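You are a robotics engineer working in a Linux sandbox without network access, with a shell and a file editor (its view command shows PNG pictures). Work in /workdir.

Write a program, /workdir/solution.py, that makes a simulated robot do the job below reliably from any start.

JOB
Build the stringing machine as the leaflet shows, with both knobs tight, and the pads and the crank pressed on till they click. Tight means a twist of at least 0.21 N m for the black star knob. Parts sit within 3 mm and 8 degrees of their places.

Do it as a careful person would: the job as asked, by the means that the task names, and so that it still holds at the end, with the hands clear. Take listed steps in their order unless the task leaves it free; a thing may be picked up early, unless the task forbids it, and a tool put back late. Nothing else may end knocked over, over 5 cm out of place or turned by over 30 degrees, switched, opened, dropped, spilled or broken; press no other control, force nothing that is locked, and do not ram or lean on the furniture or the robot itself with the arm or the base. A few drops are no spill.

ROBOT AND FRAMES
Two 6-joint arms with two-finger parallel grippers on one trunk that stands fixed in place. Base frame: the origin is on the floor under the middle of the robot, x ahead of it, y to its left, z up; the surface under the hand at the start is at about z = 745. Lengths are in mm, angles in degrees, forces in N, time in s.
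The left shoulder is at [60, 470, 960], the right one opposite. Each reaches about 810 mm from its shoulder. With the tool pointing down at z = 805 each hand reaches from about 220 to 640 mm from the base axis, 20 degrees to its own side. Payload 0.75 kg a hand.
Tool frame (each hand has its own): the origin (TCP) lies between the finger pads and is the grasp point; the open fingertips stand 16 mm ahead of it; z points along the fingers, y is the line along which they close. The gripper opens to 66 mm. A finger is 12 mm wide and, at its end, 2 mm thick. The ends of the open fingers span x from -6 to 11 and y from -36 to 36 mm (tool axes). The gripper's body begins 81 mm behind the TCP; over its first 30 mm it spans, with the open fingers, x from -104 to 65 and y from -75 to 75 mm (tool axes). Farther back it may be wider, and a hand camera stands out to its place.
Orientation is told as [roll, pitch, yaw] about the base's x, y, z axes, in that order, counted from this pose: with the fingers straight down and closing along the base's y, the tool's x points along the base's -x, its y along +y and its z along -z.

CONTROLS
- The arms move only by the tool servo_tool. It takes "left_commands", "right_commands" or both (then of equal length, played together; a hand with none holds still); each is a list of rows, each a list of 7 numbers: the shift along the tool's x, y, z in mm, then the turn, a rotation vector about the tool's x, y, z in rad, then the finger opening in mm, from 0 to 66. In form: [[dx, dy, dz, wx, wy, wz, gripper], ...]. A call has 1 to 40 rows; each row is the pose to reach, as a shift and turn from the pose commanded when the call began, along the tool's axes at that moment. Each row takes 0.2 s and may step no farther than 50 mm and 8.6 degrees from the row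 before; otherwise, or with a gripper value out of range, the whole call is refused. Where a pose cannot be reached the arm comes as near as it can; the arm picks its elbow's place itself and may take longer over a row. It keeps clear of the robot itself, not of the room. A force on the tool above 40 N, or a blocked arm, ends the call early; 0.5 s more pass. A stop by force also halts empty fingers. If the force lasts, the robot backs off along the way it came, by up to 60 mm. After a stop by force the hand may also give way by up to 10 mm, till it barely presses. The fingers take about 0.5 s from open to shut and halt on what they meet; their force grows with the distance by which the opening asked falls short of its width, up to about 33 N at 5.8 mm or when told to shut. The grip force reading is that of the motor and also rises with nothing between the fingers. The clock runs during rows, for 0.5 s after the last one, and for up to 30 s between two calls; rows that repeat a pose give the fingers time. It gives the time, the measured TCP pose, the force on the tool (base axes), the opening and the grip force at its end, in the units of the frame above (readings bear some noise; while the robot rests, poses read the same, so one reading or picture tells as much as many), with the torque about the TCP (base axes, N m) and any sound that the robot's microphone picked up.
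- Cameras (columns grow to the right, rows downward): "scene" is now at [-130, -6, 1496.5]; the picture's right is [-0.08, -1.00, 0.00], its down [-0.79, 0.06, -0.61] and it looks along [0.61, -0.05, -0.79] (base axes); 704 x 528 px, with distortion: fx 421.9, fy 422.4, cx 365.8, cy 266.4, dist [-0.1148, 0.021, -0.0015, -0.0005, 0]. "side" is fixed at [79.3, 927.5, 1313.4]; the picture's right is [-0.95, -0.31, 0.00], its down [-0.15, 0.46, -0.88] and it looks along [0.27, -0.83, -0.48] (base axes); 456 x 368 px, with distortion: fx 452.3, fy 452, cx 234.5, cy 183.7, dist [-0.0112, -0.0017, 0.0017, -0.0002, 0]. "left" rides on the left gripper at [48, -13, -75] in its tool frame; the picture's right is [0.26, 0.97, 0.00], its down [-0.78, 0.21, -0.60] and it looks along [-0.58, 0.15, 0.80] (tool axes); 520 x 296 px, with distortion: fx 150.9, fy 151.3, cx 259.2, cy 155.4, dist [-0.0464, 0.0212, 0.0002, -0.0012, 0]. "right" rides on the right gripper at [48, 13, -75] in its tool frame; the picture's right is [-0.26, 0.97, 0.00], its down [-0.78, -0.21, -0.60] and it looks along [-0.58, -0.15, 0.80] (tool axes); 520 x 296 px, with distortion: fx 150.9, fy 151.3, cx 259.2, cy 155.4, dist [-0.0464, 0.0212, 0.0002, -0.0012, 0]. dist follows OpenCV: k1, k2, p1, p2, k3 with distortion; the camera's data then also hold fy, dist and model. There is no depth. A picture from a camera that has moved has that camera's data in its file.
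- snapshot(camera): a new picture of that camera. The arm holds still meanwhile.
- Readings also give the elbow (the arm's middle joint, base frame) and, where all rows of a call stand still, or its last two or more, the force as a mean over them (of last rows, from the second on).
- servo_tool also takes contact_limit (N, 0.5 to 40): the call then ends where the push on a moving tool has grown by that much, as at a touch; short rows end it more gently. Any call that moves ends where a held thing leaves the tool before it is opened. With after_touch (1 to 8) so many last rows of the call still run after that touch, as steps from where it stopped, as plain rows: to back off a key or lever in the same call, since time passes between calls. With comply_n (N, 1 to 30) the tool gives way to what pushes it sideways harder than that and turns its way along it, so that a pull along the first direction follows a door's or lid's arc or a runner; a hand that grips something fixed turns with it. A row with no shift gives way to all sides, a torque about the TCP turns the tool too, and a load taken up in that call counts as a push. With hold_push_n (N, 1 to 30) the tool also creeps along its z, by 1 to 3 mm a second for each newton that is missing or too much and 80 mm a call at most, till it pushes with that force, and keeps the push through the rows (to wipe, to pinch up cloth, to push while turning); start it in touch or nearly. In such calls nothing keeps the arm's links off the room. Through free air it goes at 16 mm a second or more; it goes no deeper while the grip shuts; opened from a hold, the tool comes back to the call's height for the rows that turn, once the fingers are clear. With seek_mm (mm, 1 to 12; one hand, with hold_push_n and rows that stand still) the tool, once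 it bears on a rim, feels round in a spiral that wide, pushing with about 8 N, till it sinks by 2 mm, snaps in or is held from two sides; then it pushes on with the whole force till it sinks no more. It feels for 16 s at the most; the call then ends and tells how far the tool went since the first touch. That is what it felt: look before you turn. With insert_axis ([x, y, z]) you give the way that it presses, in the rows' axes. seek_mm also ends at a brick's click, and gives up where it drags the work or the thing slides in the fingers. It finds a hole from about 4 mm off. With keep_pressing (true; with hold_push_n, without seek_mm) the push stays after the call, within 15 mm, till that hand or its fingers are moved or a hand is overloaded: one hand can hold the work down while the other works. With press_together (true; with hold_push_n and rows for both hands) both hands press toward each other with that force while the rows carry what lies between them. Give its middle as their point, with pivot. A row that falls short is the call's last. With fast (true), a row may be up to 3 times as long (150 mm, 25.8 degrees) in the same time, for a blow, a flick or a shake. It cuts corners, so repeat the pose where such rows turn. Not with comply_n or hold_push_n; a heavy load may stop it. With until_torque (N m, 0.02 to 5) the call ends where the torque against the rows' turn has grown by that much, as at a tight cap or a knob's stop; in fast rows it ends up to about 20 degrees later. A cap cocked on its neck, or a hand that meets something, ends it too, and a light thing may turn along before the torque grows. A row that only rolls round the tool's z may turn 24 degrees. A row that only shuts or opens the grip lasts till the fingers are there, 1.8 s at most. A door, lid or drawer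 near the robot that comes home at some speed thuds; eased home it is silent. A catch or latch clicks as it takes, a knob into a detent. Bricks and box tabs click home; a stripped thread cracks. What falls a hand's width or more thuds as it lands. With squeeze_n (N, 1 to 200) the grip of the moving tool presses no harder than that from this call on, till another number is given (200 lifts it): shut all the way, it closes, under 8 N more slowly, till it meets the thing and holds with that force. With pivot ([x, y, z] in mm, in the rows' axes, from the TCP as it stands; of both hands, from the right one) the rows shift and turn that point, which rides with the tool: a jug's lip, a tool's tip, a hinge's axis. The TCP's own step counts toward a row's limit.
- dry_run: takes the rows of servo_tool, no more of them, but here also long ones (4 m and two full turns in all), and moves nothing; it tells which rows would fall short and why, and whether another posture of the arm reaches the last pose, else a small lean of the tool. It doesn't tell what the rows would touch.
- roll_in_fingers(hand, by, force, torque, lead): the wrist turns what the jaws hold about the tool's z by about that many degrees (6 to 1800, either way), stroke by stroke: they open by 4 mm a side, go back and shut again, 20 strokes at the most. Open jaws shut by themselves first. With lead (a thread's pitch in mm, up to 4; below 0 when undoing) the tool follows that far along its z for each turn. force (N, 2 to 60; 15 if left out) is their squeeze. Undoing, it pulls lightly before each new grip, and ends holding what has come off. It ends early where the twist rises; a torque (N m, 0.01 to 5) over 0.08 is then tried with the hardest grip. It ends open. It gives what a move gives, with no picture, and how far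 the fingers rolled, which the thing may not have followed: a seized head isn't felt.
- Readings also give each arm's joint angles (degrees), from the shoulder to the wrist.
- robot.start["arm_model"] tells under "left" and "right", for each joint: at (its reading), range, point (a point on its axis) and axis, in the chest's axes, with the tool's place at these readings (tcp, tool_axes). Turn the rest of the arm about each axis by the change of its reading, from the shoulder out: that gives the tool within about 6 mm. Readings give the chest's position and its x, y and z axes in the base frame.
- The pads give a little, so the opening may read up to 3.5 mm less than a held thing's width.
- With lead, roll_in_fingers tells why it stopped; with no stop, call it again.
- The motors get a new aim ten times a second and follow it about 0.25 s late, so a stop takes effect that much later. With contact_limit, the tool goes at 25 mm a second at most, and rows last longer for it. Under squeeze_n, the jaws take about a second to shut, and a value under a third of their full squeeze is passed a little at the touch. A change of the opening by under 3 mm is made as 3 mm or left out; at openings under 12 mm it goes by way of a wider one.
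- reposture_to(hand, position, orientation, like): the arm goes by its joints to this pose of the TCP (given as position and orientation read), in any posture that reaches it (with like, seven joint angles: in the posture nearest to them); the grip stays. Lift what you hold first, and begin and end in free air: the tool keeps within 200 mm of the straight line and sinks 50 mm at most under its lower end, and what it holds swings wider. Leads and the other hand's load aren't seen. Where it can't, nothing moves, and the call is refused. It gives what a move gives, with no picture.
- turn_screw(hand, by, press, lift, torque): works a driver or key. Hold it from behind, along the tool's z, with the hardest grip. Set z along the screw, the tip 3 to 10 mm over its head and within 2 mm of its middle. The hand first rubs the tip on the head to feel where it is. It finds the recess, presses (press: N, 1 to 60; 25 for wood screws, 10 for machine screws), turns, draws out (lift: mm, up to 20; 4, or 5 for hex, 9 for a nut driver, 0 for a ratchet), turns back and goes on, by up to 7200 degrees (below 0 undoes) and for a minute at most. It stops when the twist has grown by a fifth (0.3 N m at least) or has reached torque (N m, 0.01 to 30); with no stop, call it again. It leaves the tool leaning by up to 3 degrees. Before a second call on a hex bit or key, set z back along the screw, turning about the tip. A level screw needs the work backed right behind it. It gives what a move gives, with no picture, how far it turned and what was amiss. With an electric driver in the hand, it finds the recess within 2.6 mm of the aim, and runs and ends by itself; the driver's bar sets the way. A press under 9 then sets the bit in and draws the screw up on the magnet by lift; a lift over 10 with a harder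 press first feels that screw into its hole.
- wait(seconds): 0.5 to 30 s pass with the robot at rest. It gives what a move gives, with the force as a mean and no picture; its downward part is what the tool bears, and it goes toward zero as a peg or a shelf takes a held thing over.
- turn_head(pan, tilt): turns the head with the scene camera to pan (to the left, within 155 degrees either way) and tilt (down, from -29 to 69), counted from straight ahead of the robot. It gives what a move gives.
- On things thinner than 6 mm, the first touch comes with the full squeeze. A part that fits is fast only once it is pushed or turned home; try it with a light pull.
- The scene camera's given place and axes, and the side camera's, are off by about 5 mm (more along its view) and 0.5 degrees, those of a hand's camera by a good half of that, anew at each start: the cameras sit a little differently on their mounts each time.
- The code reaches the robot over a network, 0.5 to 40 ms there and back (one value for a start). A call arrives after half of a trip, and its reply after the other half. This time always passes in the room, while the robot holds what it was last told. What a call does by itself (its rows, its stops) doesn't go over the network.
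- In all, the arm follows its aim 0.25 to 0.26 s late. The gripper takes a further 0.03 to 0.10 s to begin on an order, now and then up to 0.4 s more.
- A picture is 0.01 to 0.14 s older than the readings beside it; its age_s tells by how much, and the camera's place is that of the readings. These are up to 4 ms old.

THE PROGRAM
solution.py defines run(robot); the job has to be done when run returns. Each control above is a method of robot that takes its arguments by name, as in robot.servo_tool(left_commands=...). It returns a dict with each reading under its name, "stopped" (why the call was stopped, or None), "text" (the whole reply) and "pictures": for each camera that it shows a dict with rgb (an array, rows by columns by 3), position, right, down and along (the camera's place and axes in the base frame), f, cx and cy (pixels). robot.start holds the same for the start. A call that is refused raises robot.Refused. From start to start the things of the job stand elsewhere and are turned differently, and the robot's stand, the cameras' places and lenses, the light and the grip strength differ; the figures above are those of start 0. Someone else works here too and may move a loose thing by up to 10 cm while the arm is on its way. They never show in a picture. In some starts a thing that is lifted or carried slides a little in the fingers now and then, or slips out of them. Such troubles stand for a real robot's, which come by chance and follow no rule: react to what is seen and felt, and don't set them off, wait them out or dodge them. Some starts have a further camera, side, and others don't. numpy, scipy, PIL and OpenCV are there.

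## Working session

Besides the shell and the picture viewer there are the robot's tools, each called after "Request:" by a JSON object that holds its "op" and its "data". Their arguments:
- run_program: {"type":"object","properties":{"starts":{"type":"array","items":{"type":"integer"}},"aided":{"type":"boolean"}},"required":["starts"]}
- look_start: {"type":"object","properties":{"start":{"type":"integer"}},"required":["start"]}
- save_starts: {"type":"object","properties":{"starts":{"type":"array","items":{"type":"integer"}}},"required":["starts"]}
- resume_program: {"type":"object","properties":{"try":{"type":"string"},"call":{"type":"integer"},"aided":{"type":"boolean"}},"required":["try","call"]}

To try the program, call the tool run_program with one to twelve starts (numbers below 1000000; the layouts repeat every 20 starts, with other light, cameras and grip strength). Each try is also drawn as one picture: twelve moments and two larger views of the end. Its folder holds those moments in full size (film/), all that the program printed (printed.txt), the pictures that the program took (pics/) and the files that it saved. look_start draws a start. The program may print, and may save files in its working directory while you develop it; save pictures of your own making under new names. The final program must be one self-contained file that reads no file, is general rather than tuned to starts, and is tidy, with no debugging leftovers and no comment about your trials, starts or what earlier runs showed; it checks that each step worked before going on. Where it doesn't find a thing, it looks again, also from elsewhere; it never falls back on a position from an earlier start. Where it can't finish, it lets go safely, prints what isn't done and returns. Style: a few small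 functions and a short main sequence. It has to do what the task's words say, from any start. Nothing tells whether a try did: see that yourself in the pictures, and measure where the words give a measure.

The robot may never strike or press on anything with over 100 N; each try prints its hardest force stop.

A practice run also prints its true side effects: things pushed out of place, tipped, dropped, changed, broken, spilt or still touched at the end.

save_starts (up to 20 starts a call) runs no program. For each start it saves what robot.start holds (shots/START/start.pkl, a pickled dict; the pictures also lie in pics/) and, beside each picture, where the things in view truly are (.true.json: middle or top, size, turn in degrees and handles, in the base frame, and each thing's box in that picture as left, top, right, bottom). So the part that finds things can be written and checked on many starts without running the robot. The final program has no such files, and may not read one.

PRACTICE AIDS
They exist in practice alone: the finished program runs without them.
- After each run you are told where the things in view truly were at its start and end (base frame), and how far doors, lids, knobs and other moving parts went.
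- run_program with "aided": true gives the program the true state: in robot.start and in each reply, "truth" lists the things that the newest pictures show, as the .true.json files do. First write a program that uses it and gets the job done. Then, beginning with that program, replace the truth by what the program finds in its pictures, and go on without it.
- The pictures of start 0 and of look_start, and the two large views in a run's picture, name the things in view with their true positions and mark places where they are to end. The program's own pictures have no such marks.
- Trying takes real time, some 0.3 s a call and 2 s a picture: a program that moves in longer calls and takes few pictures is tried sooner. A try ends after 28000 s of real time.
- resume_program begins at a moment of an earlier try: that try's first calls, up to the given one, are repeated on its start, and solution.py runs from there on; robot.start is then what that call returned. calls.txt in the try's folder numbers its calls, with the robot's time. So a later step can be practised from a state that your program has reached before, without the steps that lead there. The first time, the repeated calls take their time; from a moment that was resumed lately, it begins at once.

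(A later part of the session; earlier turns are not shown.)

```bash
cd /workdir; cat src/g_world.py src/j_steps.py src/k_hands.py
```

```text
# ---------------------------------------------------------------- the workplace and moves through it


class World:
    """The arms, the fixed things, and the parts as far as they have been seen."""

    def __init__(self, robot):
        self.robot, self.arms = robot, [Arm(robot, "left"), Arm(robot, "right")]
        self.base, self.boards, self.furniture, self.loose, self.built = None, [], [], [], []
        self.other_hand, self.last_seen, self.failed_grips = [], None, []
        self.arms[0].other, self.arms[1].other = self.arms[::-1]

    def things(self, without=()):
        return [b for b in (self.base, *self.boards, *self.loose, *self.built) if b not in without]

    def nearer_arm(self, spot):
        return min(self.arms, key=lambda arm: np.linalg.norm(spot - shoulder(arm.side)))

    def lacking(self, kind):
        return kind.count - sum(part.kind is kind for part in self.loose + self.built)

    def missing(self):
        return [kind for kind in KINDS.values() if self.lacking(kind) and len(kind.grips.poses)]

    def ground(self, points):
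        """The height of the table, the board or the base under each point."""
        heights = np.full(len(points), TABLE)
        for body in (*self.boards, self.base):
            slab, local = body.shape.hulls[0], carry(inverse(body.pose), points)
            heights[((local > slab.min(0)) & (local < slab.max(0)))[:, :2].all(1)] = TABLE + slab[:, 2].max()
        return heights

    def room(self, bodies, without=(), within=25.0):
        """The least gap between the bodies and everything else."""
        lowest = min(carry(body.pose, body.shape.corners)[:, 2].min() for body in bodies)
        return clearance(bodies, self.things(without) + self.furniture + self.other_hand, min(within, lowest - TABLE))

    def moving_with(self, arm, tool):
        return hand_at(tool, arm.opening) + ([Body(arm.held.shape, tool @ arm.in_hand)] if arm.held else [])

    def raised(self, arm, joints, by):
        """The joint angles with the wrist swung up about the shoulder."""
        angle = by / np.linalg.norm(chain(arm.side, joints)[2][4] - shoulder(arm.side))
        lifted = joints + np.array([0, -angle, 0, 0, angle * np.cos(joints[3]), 0])
        return np.clip(lifted, JOINT_RANGE[0] + 7 * DEG, JOINT_RANGE[1] - 7 * DEG)

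    def route_room(self, arm, corners, enough):
        least = enough
        for a, b in zip(corners, corners[1:]):
            count = int(abs(b - a).sum() / (5 * DEG)) + 2
            for k in range(1, count):
                least = self.room(self.moving_with(arm, arm.tool(a + (b - a) * k / count)), (), least)
        return least

    def travel(self, arm, goal):
        """Takes the arm to the joint angles in goal by the lowest route that keeps clear."""
        if not arm.other.pressing:
            self.park(arm.other)
        if arm.adrift:
            arm.jump_to(arm.joints)
        ends = [self.room(self.moving_with(arm, arm.tool(joints)), (), 28) for joints in (arm.joints, goal)]
        best = None
        for height in (0, 930, 980, 1040, 1100, 1170):
            corners = [self.raised(arm, joints, height - arm.tool(joints)[2, 3])
                       for joints in (arm.joints, goal) if arm.tool(joints)[2, 3] < height] + [goal]
            room = self.route_room(arm, [arm.joints, *corners], min(ends))
            if best is None or room > best[0] + 1:
                best = room, corners
            if room >= min(ends) - 1:
                break
        if best[0] < min(ends[0] - 2, 3):
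            raise Setback(f"the {arm.name} arm has no clear way")
        if not arm.follow(best[1], 0.7 if arm.held else 1.0):
            raise Setback(f"the {arm.name} arm was stopped on its way")
        if abs(arm.joints - goal).max() > 2.5 * DEG:
            arm.jump_to(goal)

    def park(self, arm):
        if abs(arm.joints - parked(arm.side)).max() > 10 * DEG:
            if arm.adrift:
                arm.jump_to(arm.joints)
            arm.follow([self.raised(arm, arm.joints, max(0.0, 1010 - arm.tool()[2, 3])), parked(arm.side)], 0.7 if arm.held else 1.0)

    def look_at(self, arm, spot, distance=170, earlier=(), wanted=None, without=()):
        """Takes a hand picture of the spot, along the wanted sight or from another side than the earlier views."""
        others = [unit(spot - view.pose[:3, 3]) for view in earlier]
        choices = []
        for out, aside, roll, far in itertools.product(range(-30, 61, 15), (-36, -18, 0, 18, 36), range(-150, 151, 50), (0, 50)):
            tool = looking(arm, spot, hand_axes(arm, spot, out, aside, roll), distance + far)
            joints = in_reach(arm, tool)
            if joints is not None:
                eye = carry(tool, camera_mount(arm.side)[:3, 3])
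                sight = unit(spot - eye)
                cost = abs(joints - arm.joints).max() * 0.3 + far / 60 + 4 * max(0, 0.8 + sight[2])
                cost += sum(12 * max(0, sight @ other - 0.78) for other in others)
                choices.append((cost + (0 if wanted is None else 12 * (1 - sight @ wanted)), joints, tool, eye))
        screens = [b for b in self.things(without) + self.furniture + self.other_hand
                   if b.shape.distance(carry(inverse(b.pose), [spot]), 12) >= 12]
        for _, joints, tool, eye in sorted(choices, key=lambda choice: choice[0]):
            blocked = any(b.shape.hides(carry(inverse(b.pose), eye), carry(inverse(b.pose), [spot]), 4)[0] for b in screens)
            if not blocked and self.room(self.moving_with(arm, tool)) > 18 and arm.may_go(tool):
                self.travel(arm, joints)
                return arm.look()
        raise Setback(f"the {arm.name} hand can't look at {spot.round()}")

    def look_round(self, part, sights=(None, None)):
        """Close pictures of a part from several sides."""
        arm, views = self.nearer_arm(part.middle()), []
        arm.opening = OPEN
        for wanted in sights:
            with contextlib.suppress(Setback):
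                views.append(self.look_at(arm, part.middle(), 150 + min(part.shape.radius, 80), views, wanted, [part]))
        return views

    def measure(self, views, without=(), held=()):
        """Sets the views and the built parts right by each other."""
        for view in views:
            view.sure = sureness(0.7, 0.15)
            view.blockers += self.other_hand
        fit(views, self.things([*self.loose, *without]), [*self.loose, *without, *held], (4, 2.5, 1.5))

    def cover(self, spots, views=()):
        """Adds hand pictures to the views till each spot has been seen twice from near by."""
        views = list(views)
        for arm in self.arms:
            open_spots = spots[(spots[:, 1] - self.base.pose[1, 3] + 40) * arm.side > 0]
            while True:
                open_spots = open_spots[sum((view.shows(open_spots) for view in views), np.zeros(len(open_spots))) < 2]
                if not len(open_spots):
                    break
                near = np.linalg.norm(open_spots[:, None] - open_spots, axis=2) < 90
                best = np.argmax(near.sum(1) - np.linalg.norm(open_spots - arm.tool()[:3, 3], axis=1) / 100)
                with contextlib.suppress(Setback):
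                    views.append(self.look_at(arm, open_spots[best], 250, wanted=-Z))
                open_spots = np.delete(open_spots, best, 0)
        return views

    def scene(self, pan=0):
        """A picture from the head with the arms out of the way, set right by the base and the boards."""
        self.robot.turn_head(pan=pan, tilt=52)
        view = View(self.robot.snapshot(camera="scene")["pictures"]["scene"])
        if self.base:
            view.sure, view.blockers = sureness(5, 0.5), self.furniture[:1]
            fit([view], [self.base, *self.boards], (), (5, 3, 2, 1.5))
        return view

    def get_bearings(self):
        """Finds the base and the boards and calibrates both arms. Gives the pictures taken."""
        for arm in self.arms:
            arm.jump_to(parked(arm.side))
        for pan in (0, 15, -15, 30, -30):
            view = self.scene(pan)
            self.base = find_base(view)
            if self.base:
                break
        else:
            raise Setback("the machine's base is not to be seen")
        self.boards = find_boards(view, self.base)
        views = []
        for arm in self.arms:
            taken = []
            for turn in (0, 25, -25):
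                taken += calibration_views(arm, self.base, turn)
                self.park(arm)
                if calibrate(arm, taken, self.base, self.boards):
                    break
            else:
                raise Setback(f"the {arm.name} camera's pictures don't fit the base")
            views += taken
        for board in self.boards:
            board.sure = None
        foot = (self.arms[0].errors[6:9] + self.arms[1].errors[6:9]) / 2
        self.furniture = [Body(PLATE, pose(foot)), Body(LEAFLET, self.base.pose)]
        return views


def table_spots(world, deck=False, spacing=50):
    """Spots over the boards, the table round them and, if asked, the machine's deck, where parts may lie."""
    spots = carry(world.base.pose, [(x, y, 15) for x in range(-440, 580, spacing) for y in range(-270, 200, spacing)
                                    if x < -165 or x > 275 or y < (150 if deck else -70)])
    return spots[spots[:, 0] > world.furniture[0].pose[0, 3] + 205]


# ---------------------------------------------------------------- the leaflet

PITCH = 1.25
SEATED = 2.6
TIGHT = 0.62  # N m as read, of which up to 0.2 are the joints' friction


class Step:
    """A part's place on the base or on an earlier step's part.

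    entries are the heights over its seat at which it meets a tip or a shoulder; play is how far it can turn there.
    locks is the step whose part it keeps from turning.
    """

    def __init__(self, kind, on, at, entries, play=0.5, locks=None):
        self.kind, self.on, self.at, self.entries, self.play, self.locks = KINDS[kind], on, at, entries, play, locks
        self.clicks, self.screws = kind in ("pad", "crank"), kind == "knob"
        self.part, self.fast, self.done = None, False, False

    def parent(self, world):
        return self.on.part if self.on else world.base

    def seat(self, world):
        return self.parent(world).pose @ self.at

    def hold(self, world, part, offset):
        """Counts the part as built, at an offset from its seat."""
        self.part, part.parent, part.guess = part, self.parent(world), self.at @ offset
        part.pose = self.seat(world) @ offset
        part.sure = sureness([0.5, 0.5, 0.05], [0.05, 0.05, self.play])
        world.built.append(part)

    def take_back(self, world):
        """Counts the part as a loose one again."""
        part, self.part = self.part, None
        part.parent, part.sure, part.even, part.inspected = None, None, False, True
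        world.built.remove(part)
        world.loose.append(part)

    def side(self, world):
        """The side of the arm that has to do it while the other holds the bar down; 0 if that needs no holding."""
        return np.sign(self.seat(world)[1, 3] - world.base.pose[1, 3]) if self.on else 0


def leaflet():
    bar = Step("bar", None, flat(0, 0, DECK + 12), (24,), 1.5)
    forks = [Step("fork", bar, flat(x, 0, 59, np.pi * (x > 0)), (23, 8), 3) for x in (-POST, POST)]
    return [Step("ring", None, flat(0, 0, DECK), (36,)), bar, Step("pin", None, flat(*BUSH, DECK + 3.7), (22, 8.3), locks=bar),
            *(Step("tower", bar, flat(x, 0, 14), (68, 53), 3) for x in (-POST, POST)), *forks,
            *(Step("knob", bar, flat(fork.at[0, 3], 0, 68.2), (14,), 8, fork) for fork in forks),
            *(Step("pad", fork, flat(*pin, 9.2), (13,)) for fork in forks[::-1] for pin in FORK_PINS),
            Step("wheel", None, flat(*SPINDLE, DECK + 46), (54, 43.5)),
            Step("drum", None, flat(*SPINDLE, DECK + 56.2), (44, 33)),
            Step("crank", None, flat(*SPINDLE, DECK + 90), (10,), 3)]


# ---------------------------------------------------------------- taking and setting down


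def search(world, spots, views=(), floors=FLOORS):
    find_parts(world, world.cover(spots, views), spots, floors)


def search_for_missing(world):
    """Looks for missing parts round the place where one was last seen, and then all over the table."""
    spots = table_spots(world, True)
    apart = np.linalg.norm((spots - world.last_seen)[:, :2], axis=1)
    left = spots[:, 1] > world.base.pose[1, 3]
    nearer = left == (world.last_seen[1] > world.base.pose[1, 3])
    for chosen in (apart < 130, apart < 260, nearer, ~nearer):
        if world.missing() and chosen.any():
            search(world, spots[chosen])


def inspect(world, part):
    """Refits a loose part to close pictures, those of a lying pad along its bore; forgets it if it isn't there."""
    bore = part.pose[:3, 2]
    sights = (unit(bore - 0.7 * Z), unit(-bore - 0.7 * Z), -Z) if part.kind.name == "pad" and abs(bore[2]) < 0.7 else [None] * 3
    views = world.look_round(part, sights)
    world.loose.remove(part)
    world.last_seen = part.middle()
    seen = improved(world, part, views) if views else part
    if seen.merit < 0.4:
        raise Setback(f"the {part.kind.name} is no longer where it was")
    part.pose, part.merit, part.even, part.inspected = seen.pose, seen.merit, seen.even, True
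    world.loose.append(part)


def sight(world, arm):
    """Measures how the part lies in the hand. Gives the step from where the arm takes its tool to be to where it is.

    It counts as slid or swung round in the fingers only if that fits the picture clearly better, a small part the more so.
    """
    shape, view = arm.held.shape, arm.look()
    world.measure([view], held=[Body(shape, view.tool @ arm.in_hand, margin=3)])
    for finger in view.blockers[:2]:
        finger.margin = 0.5
    tool = view.pose @ inverse(arm.mount())
    axes, tries = np.kron(np.eye(2), tool[:3, :3]), []
    firm = axes @ sureness([0.65, 0.5, 0.4], [0.4, 0.8, 0.7]) @ axes.T
    firm = np.linalg.inv(np.linalg.inv(firm) + np.diag([0, 0, 1, 0, 0, 0]))
    slack = axes @ sureness([2, 0.6, 2], [0.6, 5, 0.7]) @ axes.T
    doubt = np.clip((20 / shape.radius) ** 2, 0.03, 0.35)
    starts = [(slid, 0, firm, 0.08 * (slid > 0) + slid / 100) for slid in (0, 3, 6, 9)]
    starts += [(slid, swung, slack, doubt + slid / 50) for slid in (0, 5) for swung in (0, -10, 10)]
    for slid, swung, sure, handicap in starts:
        at = tool @ pose(Z * 10, spin(Y * swung * DEG)) @ pose(-Z * 10) @ arm.as_taken
        body = Body(shape, shifted(at, -Z * slid), sure)
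        fit([view], [body], (), (2.5, 1.5) if sure is firm else (4, 2.5, 1.5), still=True)
        tries.append((np.divide(*agreement([view], [body])) - handicap, body.pose))
    arm.in_hand = inverse(tool) @ max(tries, key=lambda t: t[0])[1]
    return tool @ inverse(view.tool)


def take(world, arm, source, index):
    """Takes and lifts a loose part. False if a look from above asks for a closer look and a new plan."""
    part, grip, width = source.part, source.grips.poses[index[2]], source.grips.widths[index[2]]
    part.pose, arm.opening = source.poses[index[1]], source.openings[index]
    world.travel(arm, arm.joints_to(backed_off(part.pose @ grip, 60)))
    view = arm.look()
    seen = Part(part.kind, part.pose)
    seen.sure = sureness([2, 2, 0.05], [0.05, 0.05, 3]) if part.even else sureness(1, 2)
    fit([view], [seen], world.things([part]), (3, 2, 1.5), still=True)
    world.loose.remove(part)
    there = merit(world, seen, [view])
    world.loose.append(part)
    if there < (0.15 if part.inspected else 0.4):
        part.inspected, part.merit = False, 0.0
        return False
    part.pose, world.last_seen = seen.pose, seen.middle()
    tool = part.pose @ grip
    start = backed_off(tool, np.clip(carry(part.pose, part.shape.corners)[:, 2].max() - tool[2, 3] + 22, 10, 30))
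    world.loose.remove(part)
    world.failed_grips.append(tool)
    arm.slide_to(start)
    arm.settle(start, 1.2)
    if not arm.slide_to(tool, 0.25) or arm.above(tool) > 3.5:
        raise Setback(f"the fingers didn't get down to the {part.kind.name}")
    arm.fingers_to(0)
    if not width - 6.5 < arm.gap < width + 4.5:
        raise Setback(f"the fingers closed to {arm.gap:.0f} mm on the {part.kind.name}")
    off = gap_between(inverse(arm.tool()) @ part.pose, inverse(grip))
    arm.held, arm.in_hand, arm.width = part, nudged(inverse(grip), off * [1, 0, 1, 0, 1, 0]), arm.gap
    arm.as_taken, arm.load = arm.in_hand, source.grips.load
    arm.slide_to(shifted(arm.tool(), Z * 55))
    world.failed_grips.pop()
    return True


def hover(world, arm, place, height):
    """Brings the held part to a height over its place, which is a function as that place is measured anew.

    Gives the tool pose that has the part in its place.
    """
    world.travel(arm, arm.joints_to(shifted(place() @ inverse(arm.in_hand), Z * (height + 10))))
    world.last_seen = place()[:3, 3]
    tool = inverse(sight(world, arm)) @ place() @ inverse(arm.in_hand)
    if leeway(arm.joints_to(tool)) < -4 or world.room(hand_at(tool, arm.gap)[:1], (), 3) < 2:
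        raise Setback(f"the {arm.held.kind.name} has shifted too far in the hand")
    arm.slide_to(shifted(tool, Z * height))
    return tool


def let_go(world, arm, rise):
    part, arm.held, arm.load = arm.held, None, 0.0
    wide = min(arm.width + 20, OPEN)
    arm.fingers_to(wide if clearance(hand_at(arm.tool(), wide), world.loose, 4) > 3 else min(arm.width + 11, OPEN))
    arm.slide_to(backed_off(arm.tool(), rise))
    return part


def put(world, arm, at):
    tool = hover(world, arm, lambda: at, 24)
    arm.settle(shifted(tool, Z * 18), 1.5)
    arm.slide_to(shifted(tool, -Z * 1.5), 0.2)
    part = let_go(world, arm, 45)
    part.pose, part.merit, part.even, part.inspected = at, 0.0, True, False
    world.loose.append(part)


def put_aside(world, arm):
    """Sets what the hand holds on a free spot that suits the way it is held, or else back where it was taken."""
    grips = Grips(arm.held.shape, [(inverse(arm.in_hand), arm.width + 2, 0.0)], -np.inf)
    stops = stops_for(world, arm.held, arm.tool()[:3, 3], side=arm.side, grips=grips)
    for stop in sorted(stops, key=lambda stop: stop.costs.min()):
        with contextlib.suppress(Setback):
            return put(world, arm, stop.poses[stop.best()[1]])
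    return put(world, arm, arm.held.pose)


def fetch(world, kind, side, goal_for, help_out):
    """Takes a part of the kind in a grip that suits its goal, setting it down on the way where that is needed.

    help_out puts the other hand in its place by the goal. Gives the arm and the pose that the part is to have.
    """
    parts = sorted((part for part in world.loose if part.kind is kind), key=lambda part: -side * part.middle()[1])
    for _ in range(10):
        if not parts:
            break
        part = parts[0]
        if not (part.plain() or part.inspected):
            inspect(world, part)
        goal = goal_for(part)
        legs = next_leg(world, part, goal)[1]
        if not legs:
            parts.pop(0)
            continue
        source, target, hand, grip = legs[0]
        arm, at = world.arms[hand], target.poses[target.choice(hand, grip)[1]]
        index = source.choice(hand, grip)
        if target is goal and crowding(lifting(source.tools[index[1:]], 60), goal.beside) < 2:
            help_out()
        else:
            let_up(world)
        if take(world, arm, source, index):
            if target is goal:
                help_out()
                return arm, at
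            put(world, arm, at)
    raise Setback(f"no {kind.name} could be taken")


def touch(world, arm, tool):
    """Sets the shut fingertips down at the pose."""
    arm.opening = 0.0
    world.travel(arm, arm.joints_to(drawn_back(tool, 40)))
    arm.slide_to(shifted(tool, Z * 12))
    arm.settle(shifted(tool, Z * 7), 1.5)
    arm.slide_to(shifted(tool, -Z * 2), 0.2)


def hold_down(world, arm, tool):
    if tool is not None and not arm.pressing:
        touch(world, arm, tool)
        arm.pressing, world.other_hand = 18.0, hand_at(arm.tool(), 0)
        arm.bear_down(arm.pressing)


def let_up(world):
    for arm in world.arms:
        if arm.pressing:
            arm.slide_to(shifted(arm.tool(), Z * 12), 0.25)
            arm.pressing, world.other_hand = 0.0, []
            arm.slide_to(drawn_back(arm.tool(), 30))
```

```bash
cd /workdir; cat src/l_build.py
```

```text
# ---------------------------------------------------------------- building

BY_THE_BEAM = Grips(BAR, grip_at((110, 0, 7), Y, 48, (4,), 0, BOTH))
BY_THE_TAIL = Grips(FORK, grip_at((-29, 0, 4.6), Y, 28, (4,)))
BY_A_PIN = Grips(FORK, (grip for x, y in FORK_PINS for grip in grip_at((x, y, 18), unit(Y * x - X * y), 7.4, (4,), 0, BOTH)))


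def helping(world, step):
    """The arm that holds the bar down during a step, its pose for that if it has one, and its hand there."""
    side = step.side(world)
    arm = world.arms[int(side > 0)]
    tool = holding_pose(world, arm, step.seat(world)[:3, 3]) if side else None
    return arm, tool, [] if tool is None else hand_at(tool, 0)


def peck(arm, tool, above, level, firmly):
    """From a height above the tool pose, lowers the held part onto or past a level. Gives the height reached, or None."""
    if not arm.settle(shifted(tool, Z * above), 0.7 if firmly else 1.5):
        return None
    arm.slide_to(shifted(tool, Z * (level - 7)), 0.15)
    if firmly and level - 3.5 <= arm.above(tool) < level + 0.5:
        arm.slide_to(shifted(tool, Z * (level - 11)), 0.15)
    return arm.above(tool)


def enter(world, arm, step, place):
    """Lowers the held part at its measured place, and then at spots round that, till it sinks past the first entry.

    A part that sinks but a little is first set down well aside, to feel the height of the tip.
    Gives the tool pose that has the part in its place.
    """
    top, touches = step.entries[0], []
    offsets = [spin(Z * (ring * 60 + turn) * DEG) @ X * (1.3 + 0.4 * ring) * (turn > 0) for ring in range(4) for turn in (0, 120, 240, 360)]
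    for offset in [None] * (top < 15) + offsets:
        tool = hover(world, arm, place, top + 12)
        level = max(touches) - tool[2, 3] if touches else top - max((tool @ (arm.as_taken - arm.in_hand))[2, 3], 0)
        aim = shifted(tool, world.base.pose[:3, 0] * 6.5 if offset is None else offset)
        height = peck(arm, aim, max(level, top) + 8, level, offset is not None)
        if height is not None:
            if offset is not None and height < level - 3.5:
                return shifted(aim, Z * (level - top) * bool(touches))
            touches.append(arm.tool()[2, 3])
            arm.slide_to(shifted(arm.tool(), Z * (top + 22 - height)), 0.25)
    raise Setback(f"the {step.kind.name} doesn't go on")


def lower(arm, tool, step):
    """Lowers the held part past the step's further entries, feeling for the way where it catches."""
    for entry in step.entries[1:]:
        if arm.above(tool) > entry - 3:
            arm.slide_to(shifted(tool, Z * (entry - 7)), 0.15)
        if arm.above(tool) > entry - 3:
            arm.seek(6)
            if arm.above(tool) > entry - 3:
                return False
            tool = pose(np.r_[arm.tool()[:2, 3], tool[2, 3]], tool[:3, :3])
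    if not step.screws and arm.above(tool) > 2:
        arm.slide_to(shifted(tool, -Z), 0.18)
    return step.screws or arm.above(tool) < 8


def press(arm, limit):
    """Pushes down harder and harder till something clicks, and takes the push off again."""
    start = arm.aim
    while not arm.clicked and arm.reading("contact_force")[2] < limit and abs(arm.aim - start).max() < 8 * DEG:
        if not arm.bear_down(3):
            break
    arm.follow([arm.joints], 0.2)
    return arm.clicked


def mount(world, step):
    """Fetches a part and sets it in the step's place."""
    helper, holding, beside = helping(world, step)
    side, seat, top = step.side(world), step.seat(world), step.entries[0]
    swings = range(-30, 31, 10) if step.kind.name == "bar" else (0,)
    arm, at = fetch(world, step.kind, side, lambda part: Station(world, part, seat, top + 22, False, side, beside, swings=swings),
                    lambda: hold_down(world, helper, holding))
    like, arm.clicked = inverse(seat) @ at, False
    for _ in range(3):
        tool = enter(world, arm, step, lambda: step.seat(world) @ like)
        if lower(arm, tool, step):
            break
        arm.slide_to(shifted(arm.tool(), Z * (top + 22 - arm.above(tool))), 0.25)
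    else:
        raise Setback(f"the {step.kind.name} doesn't go down")
    step.fast = press(arm, 30) if step.clicks else not step.screws
    step.hold(world, let_go(world, arm, top + 22), flat(0, 0, 0, wrapped(yaw_of(like), 2 * np.pi / step.kind.turns)))
    let_up(world)


def gauge(world, step):
    """Looks at the step's place and gives the part's height over its seat; raises Setback if it isn't there."""
    part = step.part
    views = world.look_round(part)
    world.measure(views, [part])
    world.built.remove(part)
    tries, heading = [], yaw_of(inverse(step.seat(world)) @ part.pose) * (step.kind.name == "bar")
    turns = {"knob": (0, 20, 40), "bar": range(-24, 25, 3), "fork": range(-6, 7, 3)}.get(step.kind.name, (0,))
    for height, turn in itertools.product((0, 3.5, 7.5, *step.entries), turns):
        trial = Part(step.kind, step.seat(world) @ flat(0, 0, height, heading + turn * DEG))
        trial.sure = sureness([0.7, 0.7, 3], [1, 1, max(step.play, 2)])
        fit(views, [trial], world.things(), (3, 2, 1.5), still=True)
        tries.append((merit(world, trial, views) - height / 400, trial.pose))
    share, seen = max(tries, key=lambda t: t[0])
    world.last_seen, found = part.middle(), inverse(step.seat(world)) @ seen
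    if share < 0.25:
        if step.done:
            world.built.append(part)
        else:
            step.part = None
        raise Setback(f"the {step.kind.name} isn't seen in its place")
    step.hold(world, part, flat(0, 0, found[2, 3] * (found[2, 3] > SEATED), yaw_of(found)))
    world.measure(views)
    return found[2, 3]


def push_home(world, step):
    """Presses the part down with the shut fingertips."""
    part, side = step.part, step.side(world)
    helper, holding, beside = helping(world, step)
    spot = carry(part.pose, [8 * (step.kind.name == "crank"), 0, part.shape.hulls[0][:, 2].max()])
    arm = helper.other if side else world.nearer_arm(spot)
    tool = poke_at(world, arm, spot, beside)[1]
    if tool is None:
        raise Setback(f"no hand can press the {step.kind.name}")
    hold_down(world, helper, holding)
    arm.clicked = False
    touch(world, arm, tool)
    step.fast |= press(arm, 35 if step.clicks else 16)
    arm.slide_to(drawn_back(arm.tool(), 35))
    let_up(world)


def tighten(arm, strokes, height):
    """Turns on in small steps from where the knob began to resist. Tells if the twist rose enough."""
    start, gap = strokes.angle(arm.tool()), arm.gap
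    for angle in np.arange(start, start + strokes.SPARE, 1.5):
        step = arm.joints_to(strokes.tool(angle + 1.5, height)) - arm.joints_to(strokes.tool(angle, height))
        arm.send([arm.aim + step] * 2)
        twist = arm.reading("ft_torque")[2]
        if (twist > TIGHT and angle > start + 4) or (twist > 0.45 and arm.gap > gap + 1.2):
            return True
    return False


def screw_down(world, step, height):
    """Turns the knob down stroke by stroke till it is tight."""
    helper, holding, beside = helping(world, step)
    arm, knob = helper.other, step.part
    strokes = plan_strokes(world, arm, knob, step.seat(world), beside)
    hold_down(world, helper, holding)
    arm.opening = strokes.OPENING
    world.travel(arm, arm.joints_to(strokes.tool(0, 45)))
    view = arm.look()
    world.measure([view])
    strokes.seat = shifted(strokes.seat, (view.guess @ inverse(view.pose) @ step.seat(world) - strokes.seat)[:3, 3])
    arm.slide_to(strokes.tool(0, height))
    for _ in range(int((height / PITCH + 2) * 360 / strokes.span)):
        arm.settle(strokes.tool(0, height), 1.5)
        arm.fingers_to(0)
        if not 22 < arm.gap < 35:
            raise Setback("the fingers missed the knob")
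        turned = arm.send(arm.aims_for(arm.joints_to(strokes.arc(0, strokes.span, height - 1.5)[1:])), until_torque=0.25)
        step.fast = not turned and tighten(arm, strokes, height)
        angle = strokes.angle(arm.tool())
        height = max(height - PITCH * angle / 360, 0)
        arm.fingers_to(strokes.OPENING)
        if step.fast:
            break
        if arm.adrift:
            arm.jump_to(arm.joints)
        arm.follow(arm.joints_to(strokes.arc(angle, 0, height + 1)), 1.3)
    arm.slide_to(shifted(arm.tool(), Z * 35))
    let_up(world)


def free_hands(world):
    for arm in world.arms:
        if not (arm.held or arm.pressing) and world.room(hand_at(arm.tool(), arm.gap), world.boards, 15) < 15 or arm.tool()[2, 3] < 810:
            arm.fingers_to(arm.opening if arm.held else min(max(arm.opening, arm.gap + 9), OPEN))
            arm.slide_to(backed_off(arm.tool(), 45))
    let_up(world)
    for arm in world.arms:
        if arm.held:
            put_aside(world, arm)


def withdraw(world):
    if world.base:
        free_hands(world)
    for arm in world.arms:
        world.park(arm)
    return True


def persist(world, action, *arguments, tries=10):
    """Repeats an action, recovering from each setback, till it tells that it has worked."""
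    troubled = False
    for _ in range(tries):
        try:
            if troubled:
                free_hands(world)
                search_for_missing(world)
            troubled = False
            if action(world, *arguments):
                return True
        except (Setback, world.robot.Refused) as trouble:
            print(f"trying again: {trouble}")
            troubled = True
    return False


def prepare(world, step):
    """Straightens the part that the step will lock, or looks where the clamped fork has its pins."""
    if step.kind.name == "pin":
        persist(world, straighten, step.locks, 0.5, [step.locks], BY_THE_BEAM, tries=4)
    elif step.kind.name == "knob":
        persist(world, straighten, step.locks, 1.3, [step.locks], BY_A_PIN, tries=3)
    elif step.kind.name == "pad":
        step.on.play = 0.7
        gauge(world, step.on)


def advance(world, step):
    """Does what a step still needs. True once the part is seen in its place and is fast."""
    if step.part is None:
        prepare(world, step)
        mount(world, step)
    height = gauge(world, step)
    if step.fast and height < SEATED:
        return True
    if step.screws and height < 11:
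        screw_down(world, step, height)
    elif step.kind.name in ("pin", "pad", "crank") and height < step.entries[0] - 3:
        push_home(world, step)
    else:
        step.take_back(world)
    return False


def straighten(world, step, within, handles, grips):
    """Takes the play out of a part's heading by closing the fingers round one of the handles, which turn with it."""
    gauge(world, step)
    askew = yaw_of(inverse(step.seat(world)) @ step.part.pose)
    if abs(askew) < within * DEG:
        return True
    error = step.part.pose @ flat(0, 0, 0, -askew) @ inverse(step.part.pose)
    stations = [Station(world, handle.part, handle.part.pose, 40, True, grips=grips) for handle in handles]
    station = min(stations, key=lambda station: station.costs.min())
    index = station.best()
    arm, tool, width = world.arms[index[0]], station.tools[index[1:]], grips.widths[0]
    arm.opening = width + 18
    world.travel(arm, arm.joints_to(shifted(tool, Z * 40)))
    view = arm.look()
    world.measure([view])
    as_read = view.guess @ inverse(view.pose)
    arm.slide_to(as_read @ tool, 0.25)
    arm.slide_to(as_read @ error @ tool, 0.1)
    arm.settle(as_read @ error @ tool, 0.7)
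    for opening in (width + 8, width + 4, width, width + 18):
        arm.fingers_to(opening)
    arm.slide_to(shifted(arm.tool(), Z * 40))
    return False


def survey(world):
    views = world.get_bearings()
    world.last_seen = world.base.pose[:3, 3]
    search(world, table_spots(world), views, FLOORS[:2])
    search_for_missing(world)


def build(world, steps):
    for step in steps:
        step.done = persist(world, advance, step)
        if not step.done:
            return
    pin, forks = steps[2], [step for step in steps if step.kind.name == "fork"]
    persist(world, straighten, pin.locks, 0.5, forks, BY_THE_TAIL, tries=3)
    pin.done = False
    pin.done = persist(world, advance, pin)


def run(robot):
    world, steps = World(robot), leaflet()
    try:
        survey(world)
        build(world, steps)
    except (Setback, robot.Refused) as trouble:
        print(f"giving up: {trouble}")
    persist(world, withdraw, tries=3)
    undone = [step.kind.name for step in steps if not step.done]
    print(f"not done: {', '.join(undone)}" if undone else "the stringing machine is built")
```

```bash
cd /workdir; cat src/i_plan.py src/h_kinds.py src/d_shapes.py
```

```text
# ---------------------------------------------------------------- choosing grips

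HAND_CORNERS = np.vstack([carry(body.pose, body.shape.corners) for body in hand_at(np.eye(4), 50)])
HAND_CORNERS = HAND_CORNERS[ConvexHull(HAND_CORNERS).vertices]


def backed_off(tool, by):
    """The tool raised within the plane of its fingers."""
    return shifted(tool, by * unit(Z - tool[2, 1] * tool[:3, 1]))


def lifting(tool, by):
    """The hand at the tool pose and raised from there."""
    return hand_at(tool, 50) + hand_at(backed_off(tool, by), 50)


def strain(joints, load=0.0):
    """A cost for postures near the joints' ends or with the arm stretched, the more so under a load."""
    spare, bend = leeway(joints), joints[..., 2] / DEG
    cost = np.maximum(0, 1 - spare / 20) ** 2 * 8 + abs(joints[..., 5]) / 3
    return np.where(spare > 0, cost + np.maximum(0, 55 - bend) / 8 + load * np.maximum(0, 78 - bend) / 20, np.inf)


def crowding(hand, other_hand):
    apart = clearance(hand, other_hand, 55)
    return (55 - apart) ** 2 / 200 if apart > 18 else np.inf


class Station:
    """A place for a part in its equally good poses, and the cost of each arm's each grip there.

    The costs first count the arm's posture only; check adds what the things nearby take of the room.
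    beside holds the other hand, if that will be near; swings are headings in degrees that will do as well.
    """

    def __init__(self, world, part, at, rise, taking, side=0, beside=(), grips=None, swings=(0,)):
        self.world, self.part, self.taking, self.beside = world, part, taking, beside
        self.grips = grips or part.kind.grips
        self.poses = np.concatenate([at @ flat(0, 0, 0, swing * DEG) @ part.kind.likes for swing in swings])
        self.tools = self.poses[:, None] @ self.grips.poses
        lean = np.degrees(np.arccos(np.clip(-self.tools[..., 2, 2], -1, 1)))
        lowest = (self.tools[..., 2, :3] @ HAND_CORNERS.T).min(-1) + self.tools[..., 2, 3]
        fair = (lean < 72) & (lowest > TABLE + 0.8) & (abs(self.tools[..., 2, 1]) < 0.6)
        self.costs, self.openings = np.full((2, *lean.shape), np.inf), {}
        for costs, arm in zip(self.costs, world.arms):
            if arm.side * side >= 0:
                low, high = (arm.joints_to(self.tools[fair] + pose(Z * up) - np.eye(4)) for up in (0, rise))
                costs[fair] = np.maximum(strain(low, self.grips.load), strain(high, self.grips.load)) + (lean[fair] / 22) ** 2
        self.costs += np.repeat(np.sqrt(np.abs(swings)) * 0.7, part.kind.turns)[:, None]

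    def check(self, index):
        """Finds the best opening for one arm, pose and grip, and charges for a lack of room."""
        world, tool, best = self.world, self.tools[index[1:]], (np.inf, None)
        own, others = [Body(self.part.shape, self.poses[index[1]])], [b for b in world.loose if b is not self.part]
        for extra, charge in ((18, 0), (12, 1), (7, 4)) if self.taking else ((9, 0),):
            opening = min(self.grips.widths[index[2]] + extra, OPEN)
            housing, *fingers = hand_at(tool, opening)
            wide = world.room([housing], [self.part], 16)
            flanks = [finger for up in (3, 12, 24) for finger in hand_at(backed_off(tool, up), opening)[1:]]
            beside = world.room(flanks, [self.part], 3.8) if wide > 4 else 0
            if beside > 1.5 and world.room(fingers, [self.part], 1) > 0.6 and clearance(flanks, own, 2) > 1:
                around = clearance(fingers, others, 8)
                best = min(best, (charge + (16 - wide) ** 2 / 20 + (3.8 - beside) * 3 + (8 - around) ** 2 / 8, opening))
            if wide <= 4 or best[0] <= charge + 1:
                break
        barred = best[1] is not None and not all(world.arms[index[0]].may_go(backed_off(tool, up)) for up in (0, 60))
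        failures = sum(np.linalg.norm(gap_between(tool, failed) * np.repeat([1, 40], 3)) < 20 for failed in world.failed_grips)
        self.costs[index] += best[0] + crowding(lifting(tool, 50), self.beside) + 60 * barred + 4 * failures ** 2
        self.openings[index] = best[1]

    def choice(self, arm, grip):
        return arm, int(self.costs[arm, :, grip].argmin()), grip

    def best(self):
        """The cheapest arm, pose and grip."""
        while np.isfinite(self.costs.min()):
            index = tuple(map(int, np.unravel_index(self.costs.argmin(), self.costs.shape)))
            if index in self.openings:
                return index
            self.check(index)
        raise Setback(f"no hand can get at the {self.part.kind.name}")


def free_spots(world, part, near):
    """Level places with room round them: the nearest to the given spot and a few more, spread out."""
    spots = table_spots(world, spacing=25)
    local = carry(inverse(world.base.pose), spots)
    spots = spots[(abs(local[:, :2] - [60, -35]) < [460, 165]).all(1) & (spots[:, 0] > 250)]
    rim = level(circle(min(part.shape.radius, 90) + 12, sides=12), 0)
    spots = np.array([np.r_[spot[:2], world.ground(spot + rim)[0]] for spot in spots if not np.ptp(world.ground(spot + rim))])
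    things = np.vstack([carry(b.pose, b.shape.points) for b in world.things([part, *world.boards]) + world.furniture])
    gaps = cKDTree(things[:, :2]).query(spots[:, :2])[0] - part.shape.radius
    chosen = []
    for k in np.argsort(np.linalg.norm(spots - near, axis=1) / 8 - np.minimum(gaps, 70)):
        if gaps[k] > 12 and len(chosen) < 7 and all(np.linalg.norm(spots[k] - other) > 70 + 15 * len(chosen) for other in chosen):
            chosen.append(spots[k])
    return chosen


def stops_for(world, part, near, **options):
    """Stations where the part can be set down and taken anew."""
    kind, stops = part.kind, []
    for spot, rest in itertools.product(free_spots(world, part, near), kind.rests[kind.name == "pin":]):
        period = 360 // kind.turns if abs(rest[2, 2]) > 0.9 else 360
        for yaw in range(0, period, 30):
            at = shifted(laid(kind.shape, spin(Z * yaw * DEG) @ rest, 0), spot)
            if kind.shape.radius < 90 or world.room([Body(kind.shape, shifted(at, Z * 12))], [part], 10) > 9:
                stops.append(Station(world, part, at, 55, True, **options))
    return stops


def best_chain(source, goal, stops):
    """The cost and the cheapest legs (from, to, arm, grip) that take a part to its goal, set down at stops on the way."""
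    costs = source.grips.costs
    least = {station: station.costs.min(1) for station in (source, goal, *stops)}
    while True:
        ahead = [(least[goal] + costs, None)]
        table = np.array([least[stop] for stop in stops])
        for _ in range(2 if stops else 0):
            onward = table + (table + ahead[-1][0]).min((1, 2), keepdims=True) + 8
            ahead.append((onward.min(0) + costs / 4, onward.argmin(0)))
        totals = [(least[source] + cost).min() for cost, _ in ahead]
        if np.isinf(min(totals)):
            return np.inf, []
        legs, here = [], source
        for cost, via in ahead[int(np.argmin(totals))::-1]:
            arm, grip = np.unravel_index((least[here] + cost).argmin(), cost.shape)
            legs.append((here, goal if via is None else stops[via[arm, grip]], int(arm), int(grip)))
            here = legs[-1][1]
        unchecked = [(station, station.choice(*leg[2:])) for leg in legs for station in leg[:2]
                     if station.choice(*leg[2:]) not in station.openings]
        if not unchecked:
            return min(totals), legs
        station, index = unchecked[0]
        station.check(index)
        least[station] = station.costs.min(1)


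def next_leg(world, part, goal):
    """The first leg of the part's way to its goal, and the cost of the whole way."""
    source = Station(world, part, part.pose, 60, True)
    cost, legs = best_chain(source, goal, [])
    if cost > 18:
        cost, legs = best_chain(source, goal, stops_for(world, part, part.middle()))
    return cost, legs


def drawn_back(tool, by):
    """The tool raised and drawn back along its fingers."""
    return shifted(tool, by * unit(Z - tool[:3, 2]))


def poke_at(world, arm, spot, keep_off=(), without=()):
    """The cost and the tool pose that set the shut fingertips on the spot, well away from the bodies in keep_off."""
    choices, best = [], (np.inf, None)
    for out, aside, roll in itertools.product(range(-6, 67, 6), range(-40, 41, 10), range(-165, 166, 30)):
        axes = hand_axes(arm, spot, out, aside, roll)
        tips = np.array([[x, y, FINGER_TIP] for x in (1, 10.5) for y in (2, -2)]) @ axes.T
        tool = pose(spot - tips[tips[:, 2] < tips[:, 2].min() + 1].mean(0), axes)
        cost = strain(arm.joints_to(np.array([tool, drawn_back(tool, 40)]))).max()
        choices.append((cost + (np.arccos(-axes[2, 2]) / (25 * DEG)) ** 2, tool))
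    for cost, tool in sorted(choices, key=lambda choice: choice[0]):
        if cost >= best[0]:
            break
        housing, *fingers = hand_at(shifted(tool, Z * 5), 0)
        wide = world.room([housing], without, 25)
        if wide > 10 and world.room(fingers, without, 5) > 3.5:
            cost += (25 - wide) ** 2 / 40 + (40 - clearance([housing, *fingers], keep_off, 40)) ** 2 / 200
            best = min(best, (cost, tool), key=lambda choice: choice[0])
    return best


def holding_pose(world, arm, work):
    """Where the arm can hold the bar down so that it doesn't tip while the other hand presses at work, or None."""
    beyond_pin = carry(inverse(world.base.pose), work)[0] > 0
    spots = [(-22, 0, DECK + 26)] if beyond_pin else [(28, 0, DECK + 26), (*BUSH, DECK + 45.7)]
    for spot in carry(world.base.pose, spots):
        tool = poke_at(world, arm, spot, [Body(WORK_ROOM, pose(work))])[1]
        if tool is not None:
            return tool
    return None


class Strokes:
    """A way for a hand to turn a knob clockwise round its stud, through span degrees at a time."""

    STEP, SPARE, OPENING = 6.0, 18.0, 48.0

    def __init__(self, seat, lean, span):
        axes = spin(Y * lean * DEG) @ POINTING_DOWN
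        self.seat, self.span = seat, span
        self.grip = pose(-axes @ [PAD_MIDDLE, 0, FINGER_TIP - 9], axes)
        self.grip[2, 3] = 9.5 - (FINGER @ axes[2]).min()

    def tool(self, angle, height):
        return self.seat @ flat(0, 0, height, -angle * DEG) @ self.grip

    def arc(self, start, end, height):
        count = int(np.ceil(abs(end - start) / self.STEP))
        return np.array([self.tool(angle, height) for angle in np.linspace(start, end, count + 1)])

    def angle(self, tool):
        turn = -yaw_of(inverse(self.seat) @ tool @ inverse(self.grip)) / DEG
        return self.span / 2 + wrapped(turn - self.span / 2, 360)

    def swept(self):
        tools = (*self.arc(0, self.span + self.SPARE, 0)[::3], self.tool(0, 45))
        return [body for tool in tools for body in hand_at(tool, self.OPENING)]


def plan_strokes(world, arm, knob, seat, beside):
    """The best strokes for a knob at its seat that keep clear of the other hand beside it."""
    choices = []
    for span, lean, start in itertools.product((180, 120, 60), range(-48, 49, 8), range(0, 360, 10)):
        strokes = Strokes(seat @ flat(0, 0, 0, start * DEG), lean, span)
        joints = arm.joints_to(np.array([strokes.tool(0, 45), *strokes.arc(0, span + strokes.SPARE, 8)]))
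        haste = abs(np.diff(joints[1:], axis=0)).max() / DEG
        if haste < 20:
            choices.append((strain(joints).max() + (lean / 14) ** 2 + 600 / span + 3 * max(haste - 14, 0), strokes))
    best = (np.inf, None)
    for cost, strokes in sorted(choices, key=lambda choice: choice[0]):
        if cost + 1 >= best[0]:
            break
        if world.room(strokes.swept(), [knob], 3) > 2:
            best = min(best, (cost + crowding(strokes.swept(), beside), strokes), key=lambda choice: choice[0])
    if best[1] is None:
        raise Setback("no way to turn the knob was found")
    return best[1]


# ---------------------------------------------------------------- kinds of parts and where to take them

PAD_MIDDLE = 2.0
FINGER_TIP = 16.0


def grip_at(spot, across, width, depths, cost=0.0, flips=(1,), middle=PAD_MIDDLE):
    """Grips (tool pose in the part's frame, width, cost) that close across a spot, coming from all sides."""
    across = np.array(across, float)
    for flip, angle, (rank, depth) in itertools.product(flips, range(0, 360, 10), enumerate(depths)):
        along = spin(across * angle * DEG) @ (X if across[2] else -Z)
        axes = np.array([np.cross(across * flip, along), across * flip, along]).T
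        yield pose(spot - axes @ [middle, 0, FINGER_TIP - depth], axes), width, cost + 0.7 * rank


class Grips:
    """Those of the grips that leave the hand clear of the shape; load is the weight in N that they bear."""

    def __init__(self, shape, grips, room=1.5):
        own, self.load = [Body(shape, np.eye(4))], 7.0 * (shape is BAR)
        grips = [grip for grip in grips if clearance(hand_at(grip[0], grip[1] + 9), own, 3) > room]
        self.poses, self.widths, self.costs = (np.array([grip[k] for grip in grips]) for k in range(3))


class Kind:
    """turns is how many times the part looks the same in a full turn; rests are the other ways that it can lie.

    paint gives its colour and the number of the solid that has it.
    """

    def __init__(self, name, shape, count, paint, turns, grips, rests=()):
        self.name, self.shape, self.count, self.turns, self.rests = name, shape, count, turns, [np.eye(3), *rests]
        self.grips = Grips(shape, itertools.chain(*grips))
        self.reversible = name in ("ring", "tower", "wheel", "drum")
        self.likes = np.array([flat(0, 0, 0, 2 * np.pi * k / turns) for k in range(turns)])
        self.colour, (planes, middle, radius) = paint[0], shape.solids[paint[1]]
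        points = middle + np.random.default_rng(0).uniform(-radius - 8, radius + 8, (40000, 3))
        depth = (points @ planes[:, :3].T + planes[:, 3]).max(1)
        self.core, self.halo = points[depth < -2][:30], points[(depth > 5) & (depth < 8)][:50]


ROUND, BOTH = 24, (1, -1)
RED, YELLOW, GREEN, BLACK, PALE, BROWN = range(6)
ON_SIDE, ON_HEAD = spin(Y * 90 * DEG), spin(Y * 180 * DEG)
KINDS = {kind.name: kind for kind in (
    Kind("bar", BAR, 1, (PALE, 0), 2, [grip_at((0, 0, 7), Y, 48, (5, 3.5, 2))]),
    Kind("fork", FORK, 2, (PALE, 0), 1, [grip_at((-8, 0, 4.6), X, 56, (3, 1.5), 0, BOTH),
                                         grip_at((-29, 0, 4.6), Y, 28, (3, 1.5), 12, BOTH),
                                         *(grip_at((18, 38 * k, 4.6), (0.8, -0.6 * k, 0), 21.5, (3,), 40, BOTH) for k in BOTH)]),
    Kind("wheel", WHEEL, 1, (YELLOW, 0), ROUND, [grip_at((0, 0, 5), Y, 55, (3.5, 2, 0.5))]),
    Kind("ring", RING, 1, (PALE, 0), ROUND, [grip_at((0, 0, 6), Y, 54, (4, 2.5, 1))]),
    Kind("tower", TOWER, 2, (BLACK, 0), 4, [grip_at((0, 0, 27), Y, 40, (12, 8))], [ON_SIDE]),
    Kind("drum", DRUM, 1, (GREEN, 1), ROUND, [grip_at((0, 0, 17), Y, 44, (15, 12))], [ON_SIDE]),
    Kind("crank", CRANK, 1, (BLACK, 2), 1,
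         [grip_at((0, 0, 6), Y, 22, (4, 2.5), 0, BOTH), grip_at((50, 0, 26), X, 16, (7, 5, 3), 30, BOTH),
          grip_at((50, 0, 26), Y, 16, (7,), 30, BOTH)], [spin(X * 90 * DEG), spin(X * -90 * DEG)]),
    Kind("knob", KNOB, 2, (BLACK, 0), 6, [grip_at((0, 0, 15), Y, 28, (9, 6)), grip_at((0, 0, 15), X, 32, (9, 6), 6)],
         [ON_SIDE @ spin(Z * 90 * DEG), ON_HEAD]),
    Kind("pin", PIN, 1, (YELLOW, 0), ROUND, [grip_at((0, 0, 32), Y, 20, (9, 7, 4))], [ON_SIDE, ON_HEAD]),
    Kind("pad", PAD, 4, (RED, 0), ROUND, [grip_at((0, 0, 11), Y, 18, (7, 5, 3)), grip_at((0, 0, 10), Z, 20, (6,), 30)],
         [ON_SIDE, ON_HEAD]),
    Kind("holder", HOLDER, 1, (BROWN, 0), ROUND, []))}


class Part(Body):
    def __init__(self, kind, at):
        super().__init__(kind.shape, at)
        self.kind, self.merit, self.even, self.inspected = kind, 0.0, True, False

    def plain(self):
        """Whether it was clearly seen to stand upright."""
        return self.merit > 0.55 and self.even and self.pose[2, 2] > 0.99

    def middle(self):
        return carry(self.pose, self.shape.middle)


# ---------------------------------------------------------------- the things of the job

TABLE = 745.0
BOARD = 9.0
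DECK = 33.7
BUSH, SPINDLE, POST = (60, 0), (236.5, 0), 150
FORK_PINS = ((42, 70), (42, -70))

SLAB = prism(oblong(-165, 273.7, -59.4, 59.4), 3, DECK)
BASE = Shape(
    [SLAB, rod(7.8, DECK, DECK + 36), rod(10.7, DECK, DECK + 12, BUSH), rod(23.3, DECK, DECK + 6, SPINDLE),
     rod(15.3, DECK, DECK + 46, SPINDLE), rod(5.4, DECK, DECK + 89.5, SPINDLE),
     prism(square(8, SPINDLE), DECK + 89.5, DECK + 100)],
    [(circle(4.3, BUSH, 16), DECK + 12, 1)]
    + [(circle(3.1, (x, y), 8), DECK + 0.5, 1) for x in (-146, 173.3) for y in (-44.8, 44.8)], spacing=4)
BOARDS = {1: Shape([prism(oblong(-165, 165, -99.7, 99.7), 0, BOARD)], spacing=6),
          -1: Shape([prism(oblong(-165, 165, -104.7, 104.7), 0, BOARD)], spacing=6)}


def through(outline, height):
    return [(outline, height, 1), (outline, 0, -1)]


def fork_arm(pin):
    way = unit(np.array([36, np.sign(pin[1]) * 50]))
    turns = np.linspace(-90, 90, 7) * DEG
    tip = pin + np.outer(np.cos(turns), way * 10.5) + np.outer(np.sin(turns), way[::-1] * [12, -12])
    return prism(np.r_[tip, np.array([[-8, 20], [17, 20]]) * np.sign(pin)], 0, 9.2)


RING = Shape([rod(27, 0, 12)], through(circle(8.3), 12))
BAR = Shape([prism(oblong(-170, 170, -24, 24), 0, 14)]
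            + [solid for x in (-POST, POST) for solid in (prism(square(11.7, (x, 0)), 14, 67), rod(3.6, 67, 82, (x, 0)))],
            through(circle(8.3), 14) + through(circle(4.3, (60, 0), 16), 14) + through(circle(4.3, (-60, 0), 16), 14),
            spacing=3)
PIN = Shape([rod(10, 22.3, 42, chamfer=1.1), rod(3.8, 0, 22.3)])
TOWER = Shape([prism(square(40), 0, 45)], through(square(13), 45))
FORK = Shape([prism(square(39.8), 0, 9.2), prism(oblong(-36, -20, -14, 14), 0, 9.2)]
             + [solid for pin in FORK_PINS for solid in (fork_arm(pin), rod(3.7, 9.2, 22, pin))], through(square(13), 9.2))
KNOB = Shape([prism(circle(14.2, sides=6), 8, 22), rod(8.7, 0, 8)], [(circle(3.7, sides=16), 0, -1)])
PAD = Shape([rod(9, 0, 20, chamfer=1.4)], [(circle(4, sides=16), 0, -1)])
WHEEL = Shape([rod(26, 0, 10.2)], through(circle(6.6, sides=16), 10.2))
DRUM = Shape([rod(22, 0, 4), rod(15, 4, 30), rod(22, 30, 34)], through(circle(6.1, sides=16), 34))
CRANK = Shape([prism(square(21.6), 0, 12.3), prism(oblong(10.8, 59.6, -6.5, 6.5), 0, 9.5), rod(8, 9.5, 40, (50, 0), 1.3)],
              through(square(9), 12.3))
HOLDER = Shape([rod(11.7, 0, 24)], [(circle(4.3, sides=16), 24, 1)])

FINGER = np.array([[10.5, 0, 16], [1, 0, 16], [10.5, 2, 16], [1, 2, 16], [27, 0, -42], [27, 10, -42], [-20, 0, -50],
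                   [-20, 18, -50], [20, 20, -40]])
KNUCKLE = np.array([[x, y, z] for y in (0, 26) for x, z in
                    ((29, -46), (31, -52), (28, -58), (22, -81), (-24, -81), (-24, -50), (24, -42))])
FINGERS = {side: Shape([FINGER * [1, side, 1], KNUCKLE * [1, side, 1]], spacing=4) for side in (1, -1)}
HOUSING = Shape([prism(oblong(-30, 30, -75, 75), -104, -81), prism(oblong(-32, 32, -40, 40), -225, -104),
                 prism(oblong(30, 65, -28, 28), -100, -66),
                 np.array([[x, y, z] for y in (-23, 23) for x, z in ((-30, -100), (-103, -94), (-113, -117), (-74, -137), (-30, -125))])],
                spacing=6)
PLATE = Shape([prism(oblong(-100, 181, -630, 630), 700, 834)] + [prism(oblong(-60, 175, y - 85, y + 85), 834, 866) for y in (470, -470)],
              spacing=12)
LEAFLET = Shape([np.array([[x, y, z] for x in (-170, 320) for y, z in ((165, 0), (265, 290), (400, 0))])], spacing=12)
WORK_ROOM = Shape([rod(30, 0, 90), rod(85, 90, 260)], spacing=20)
```

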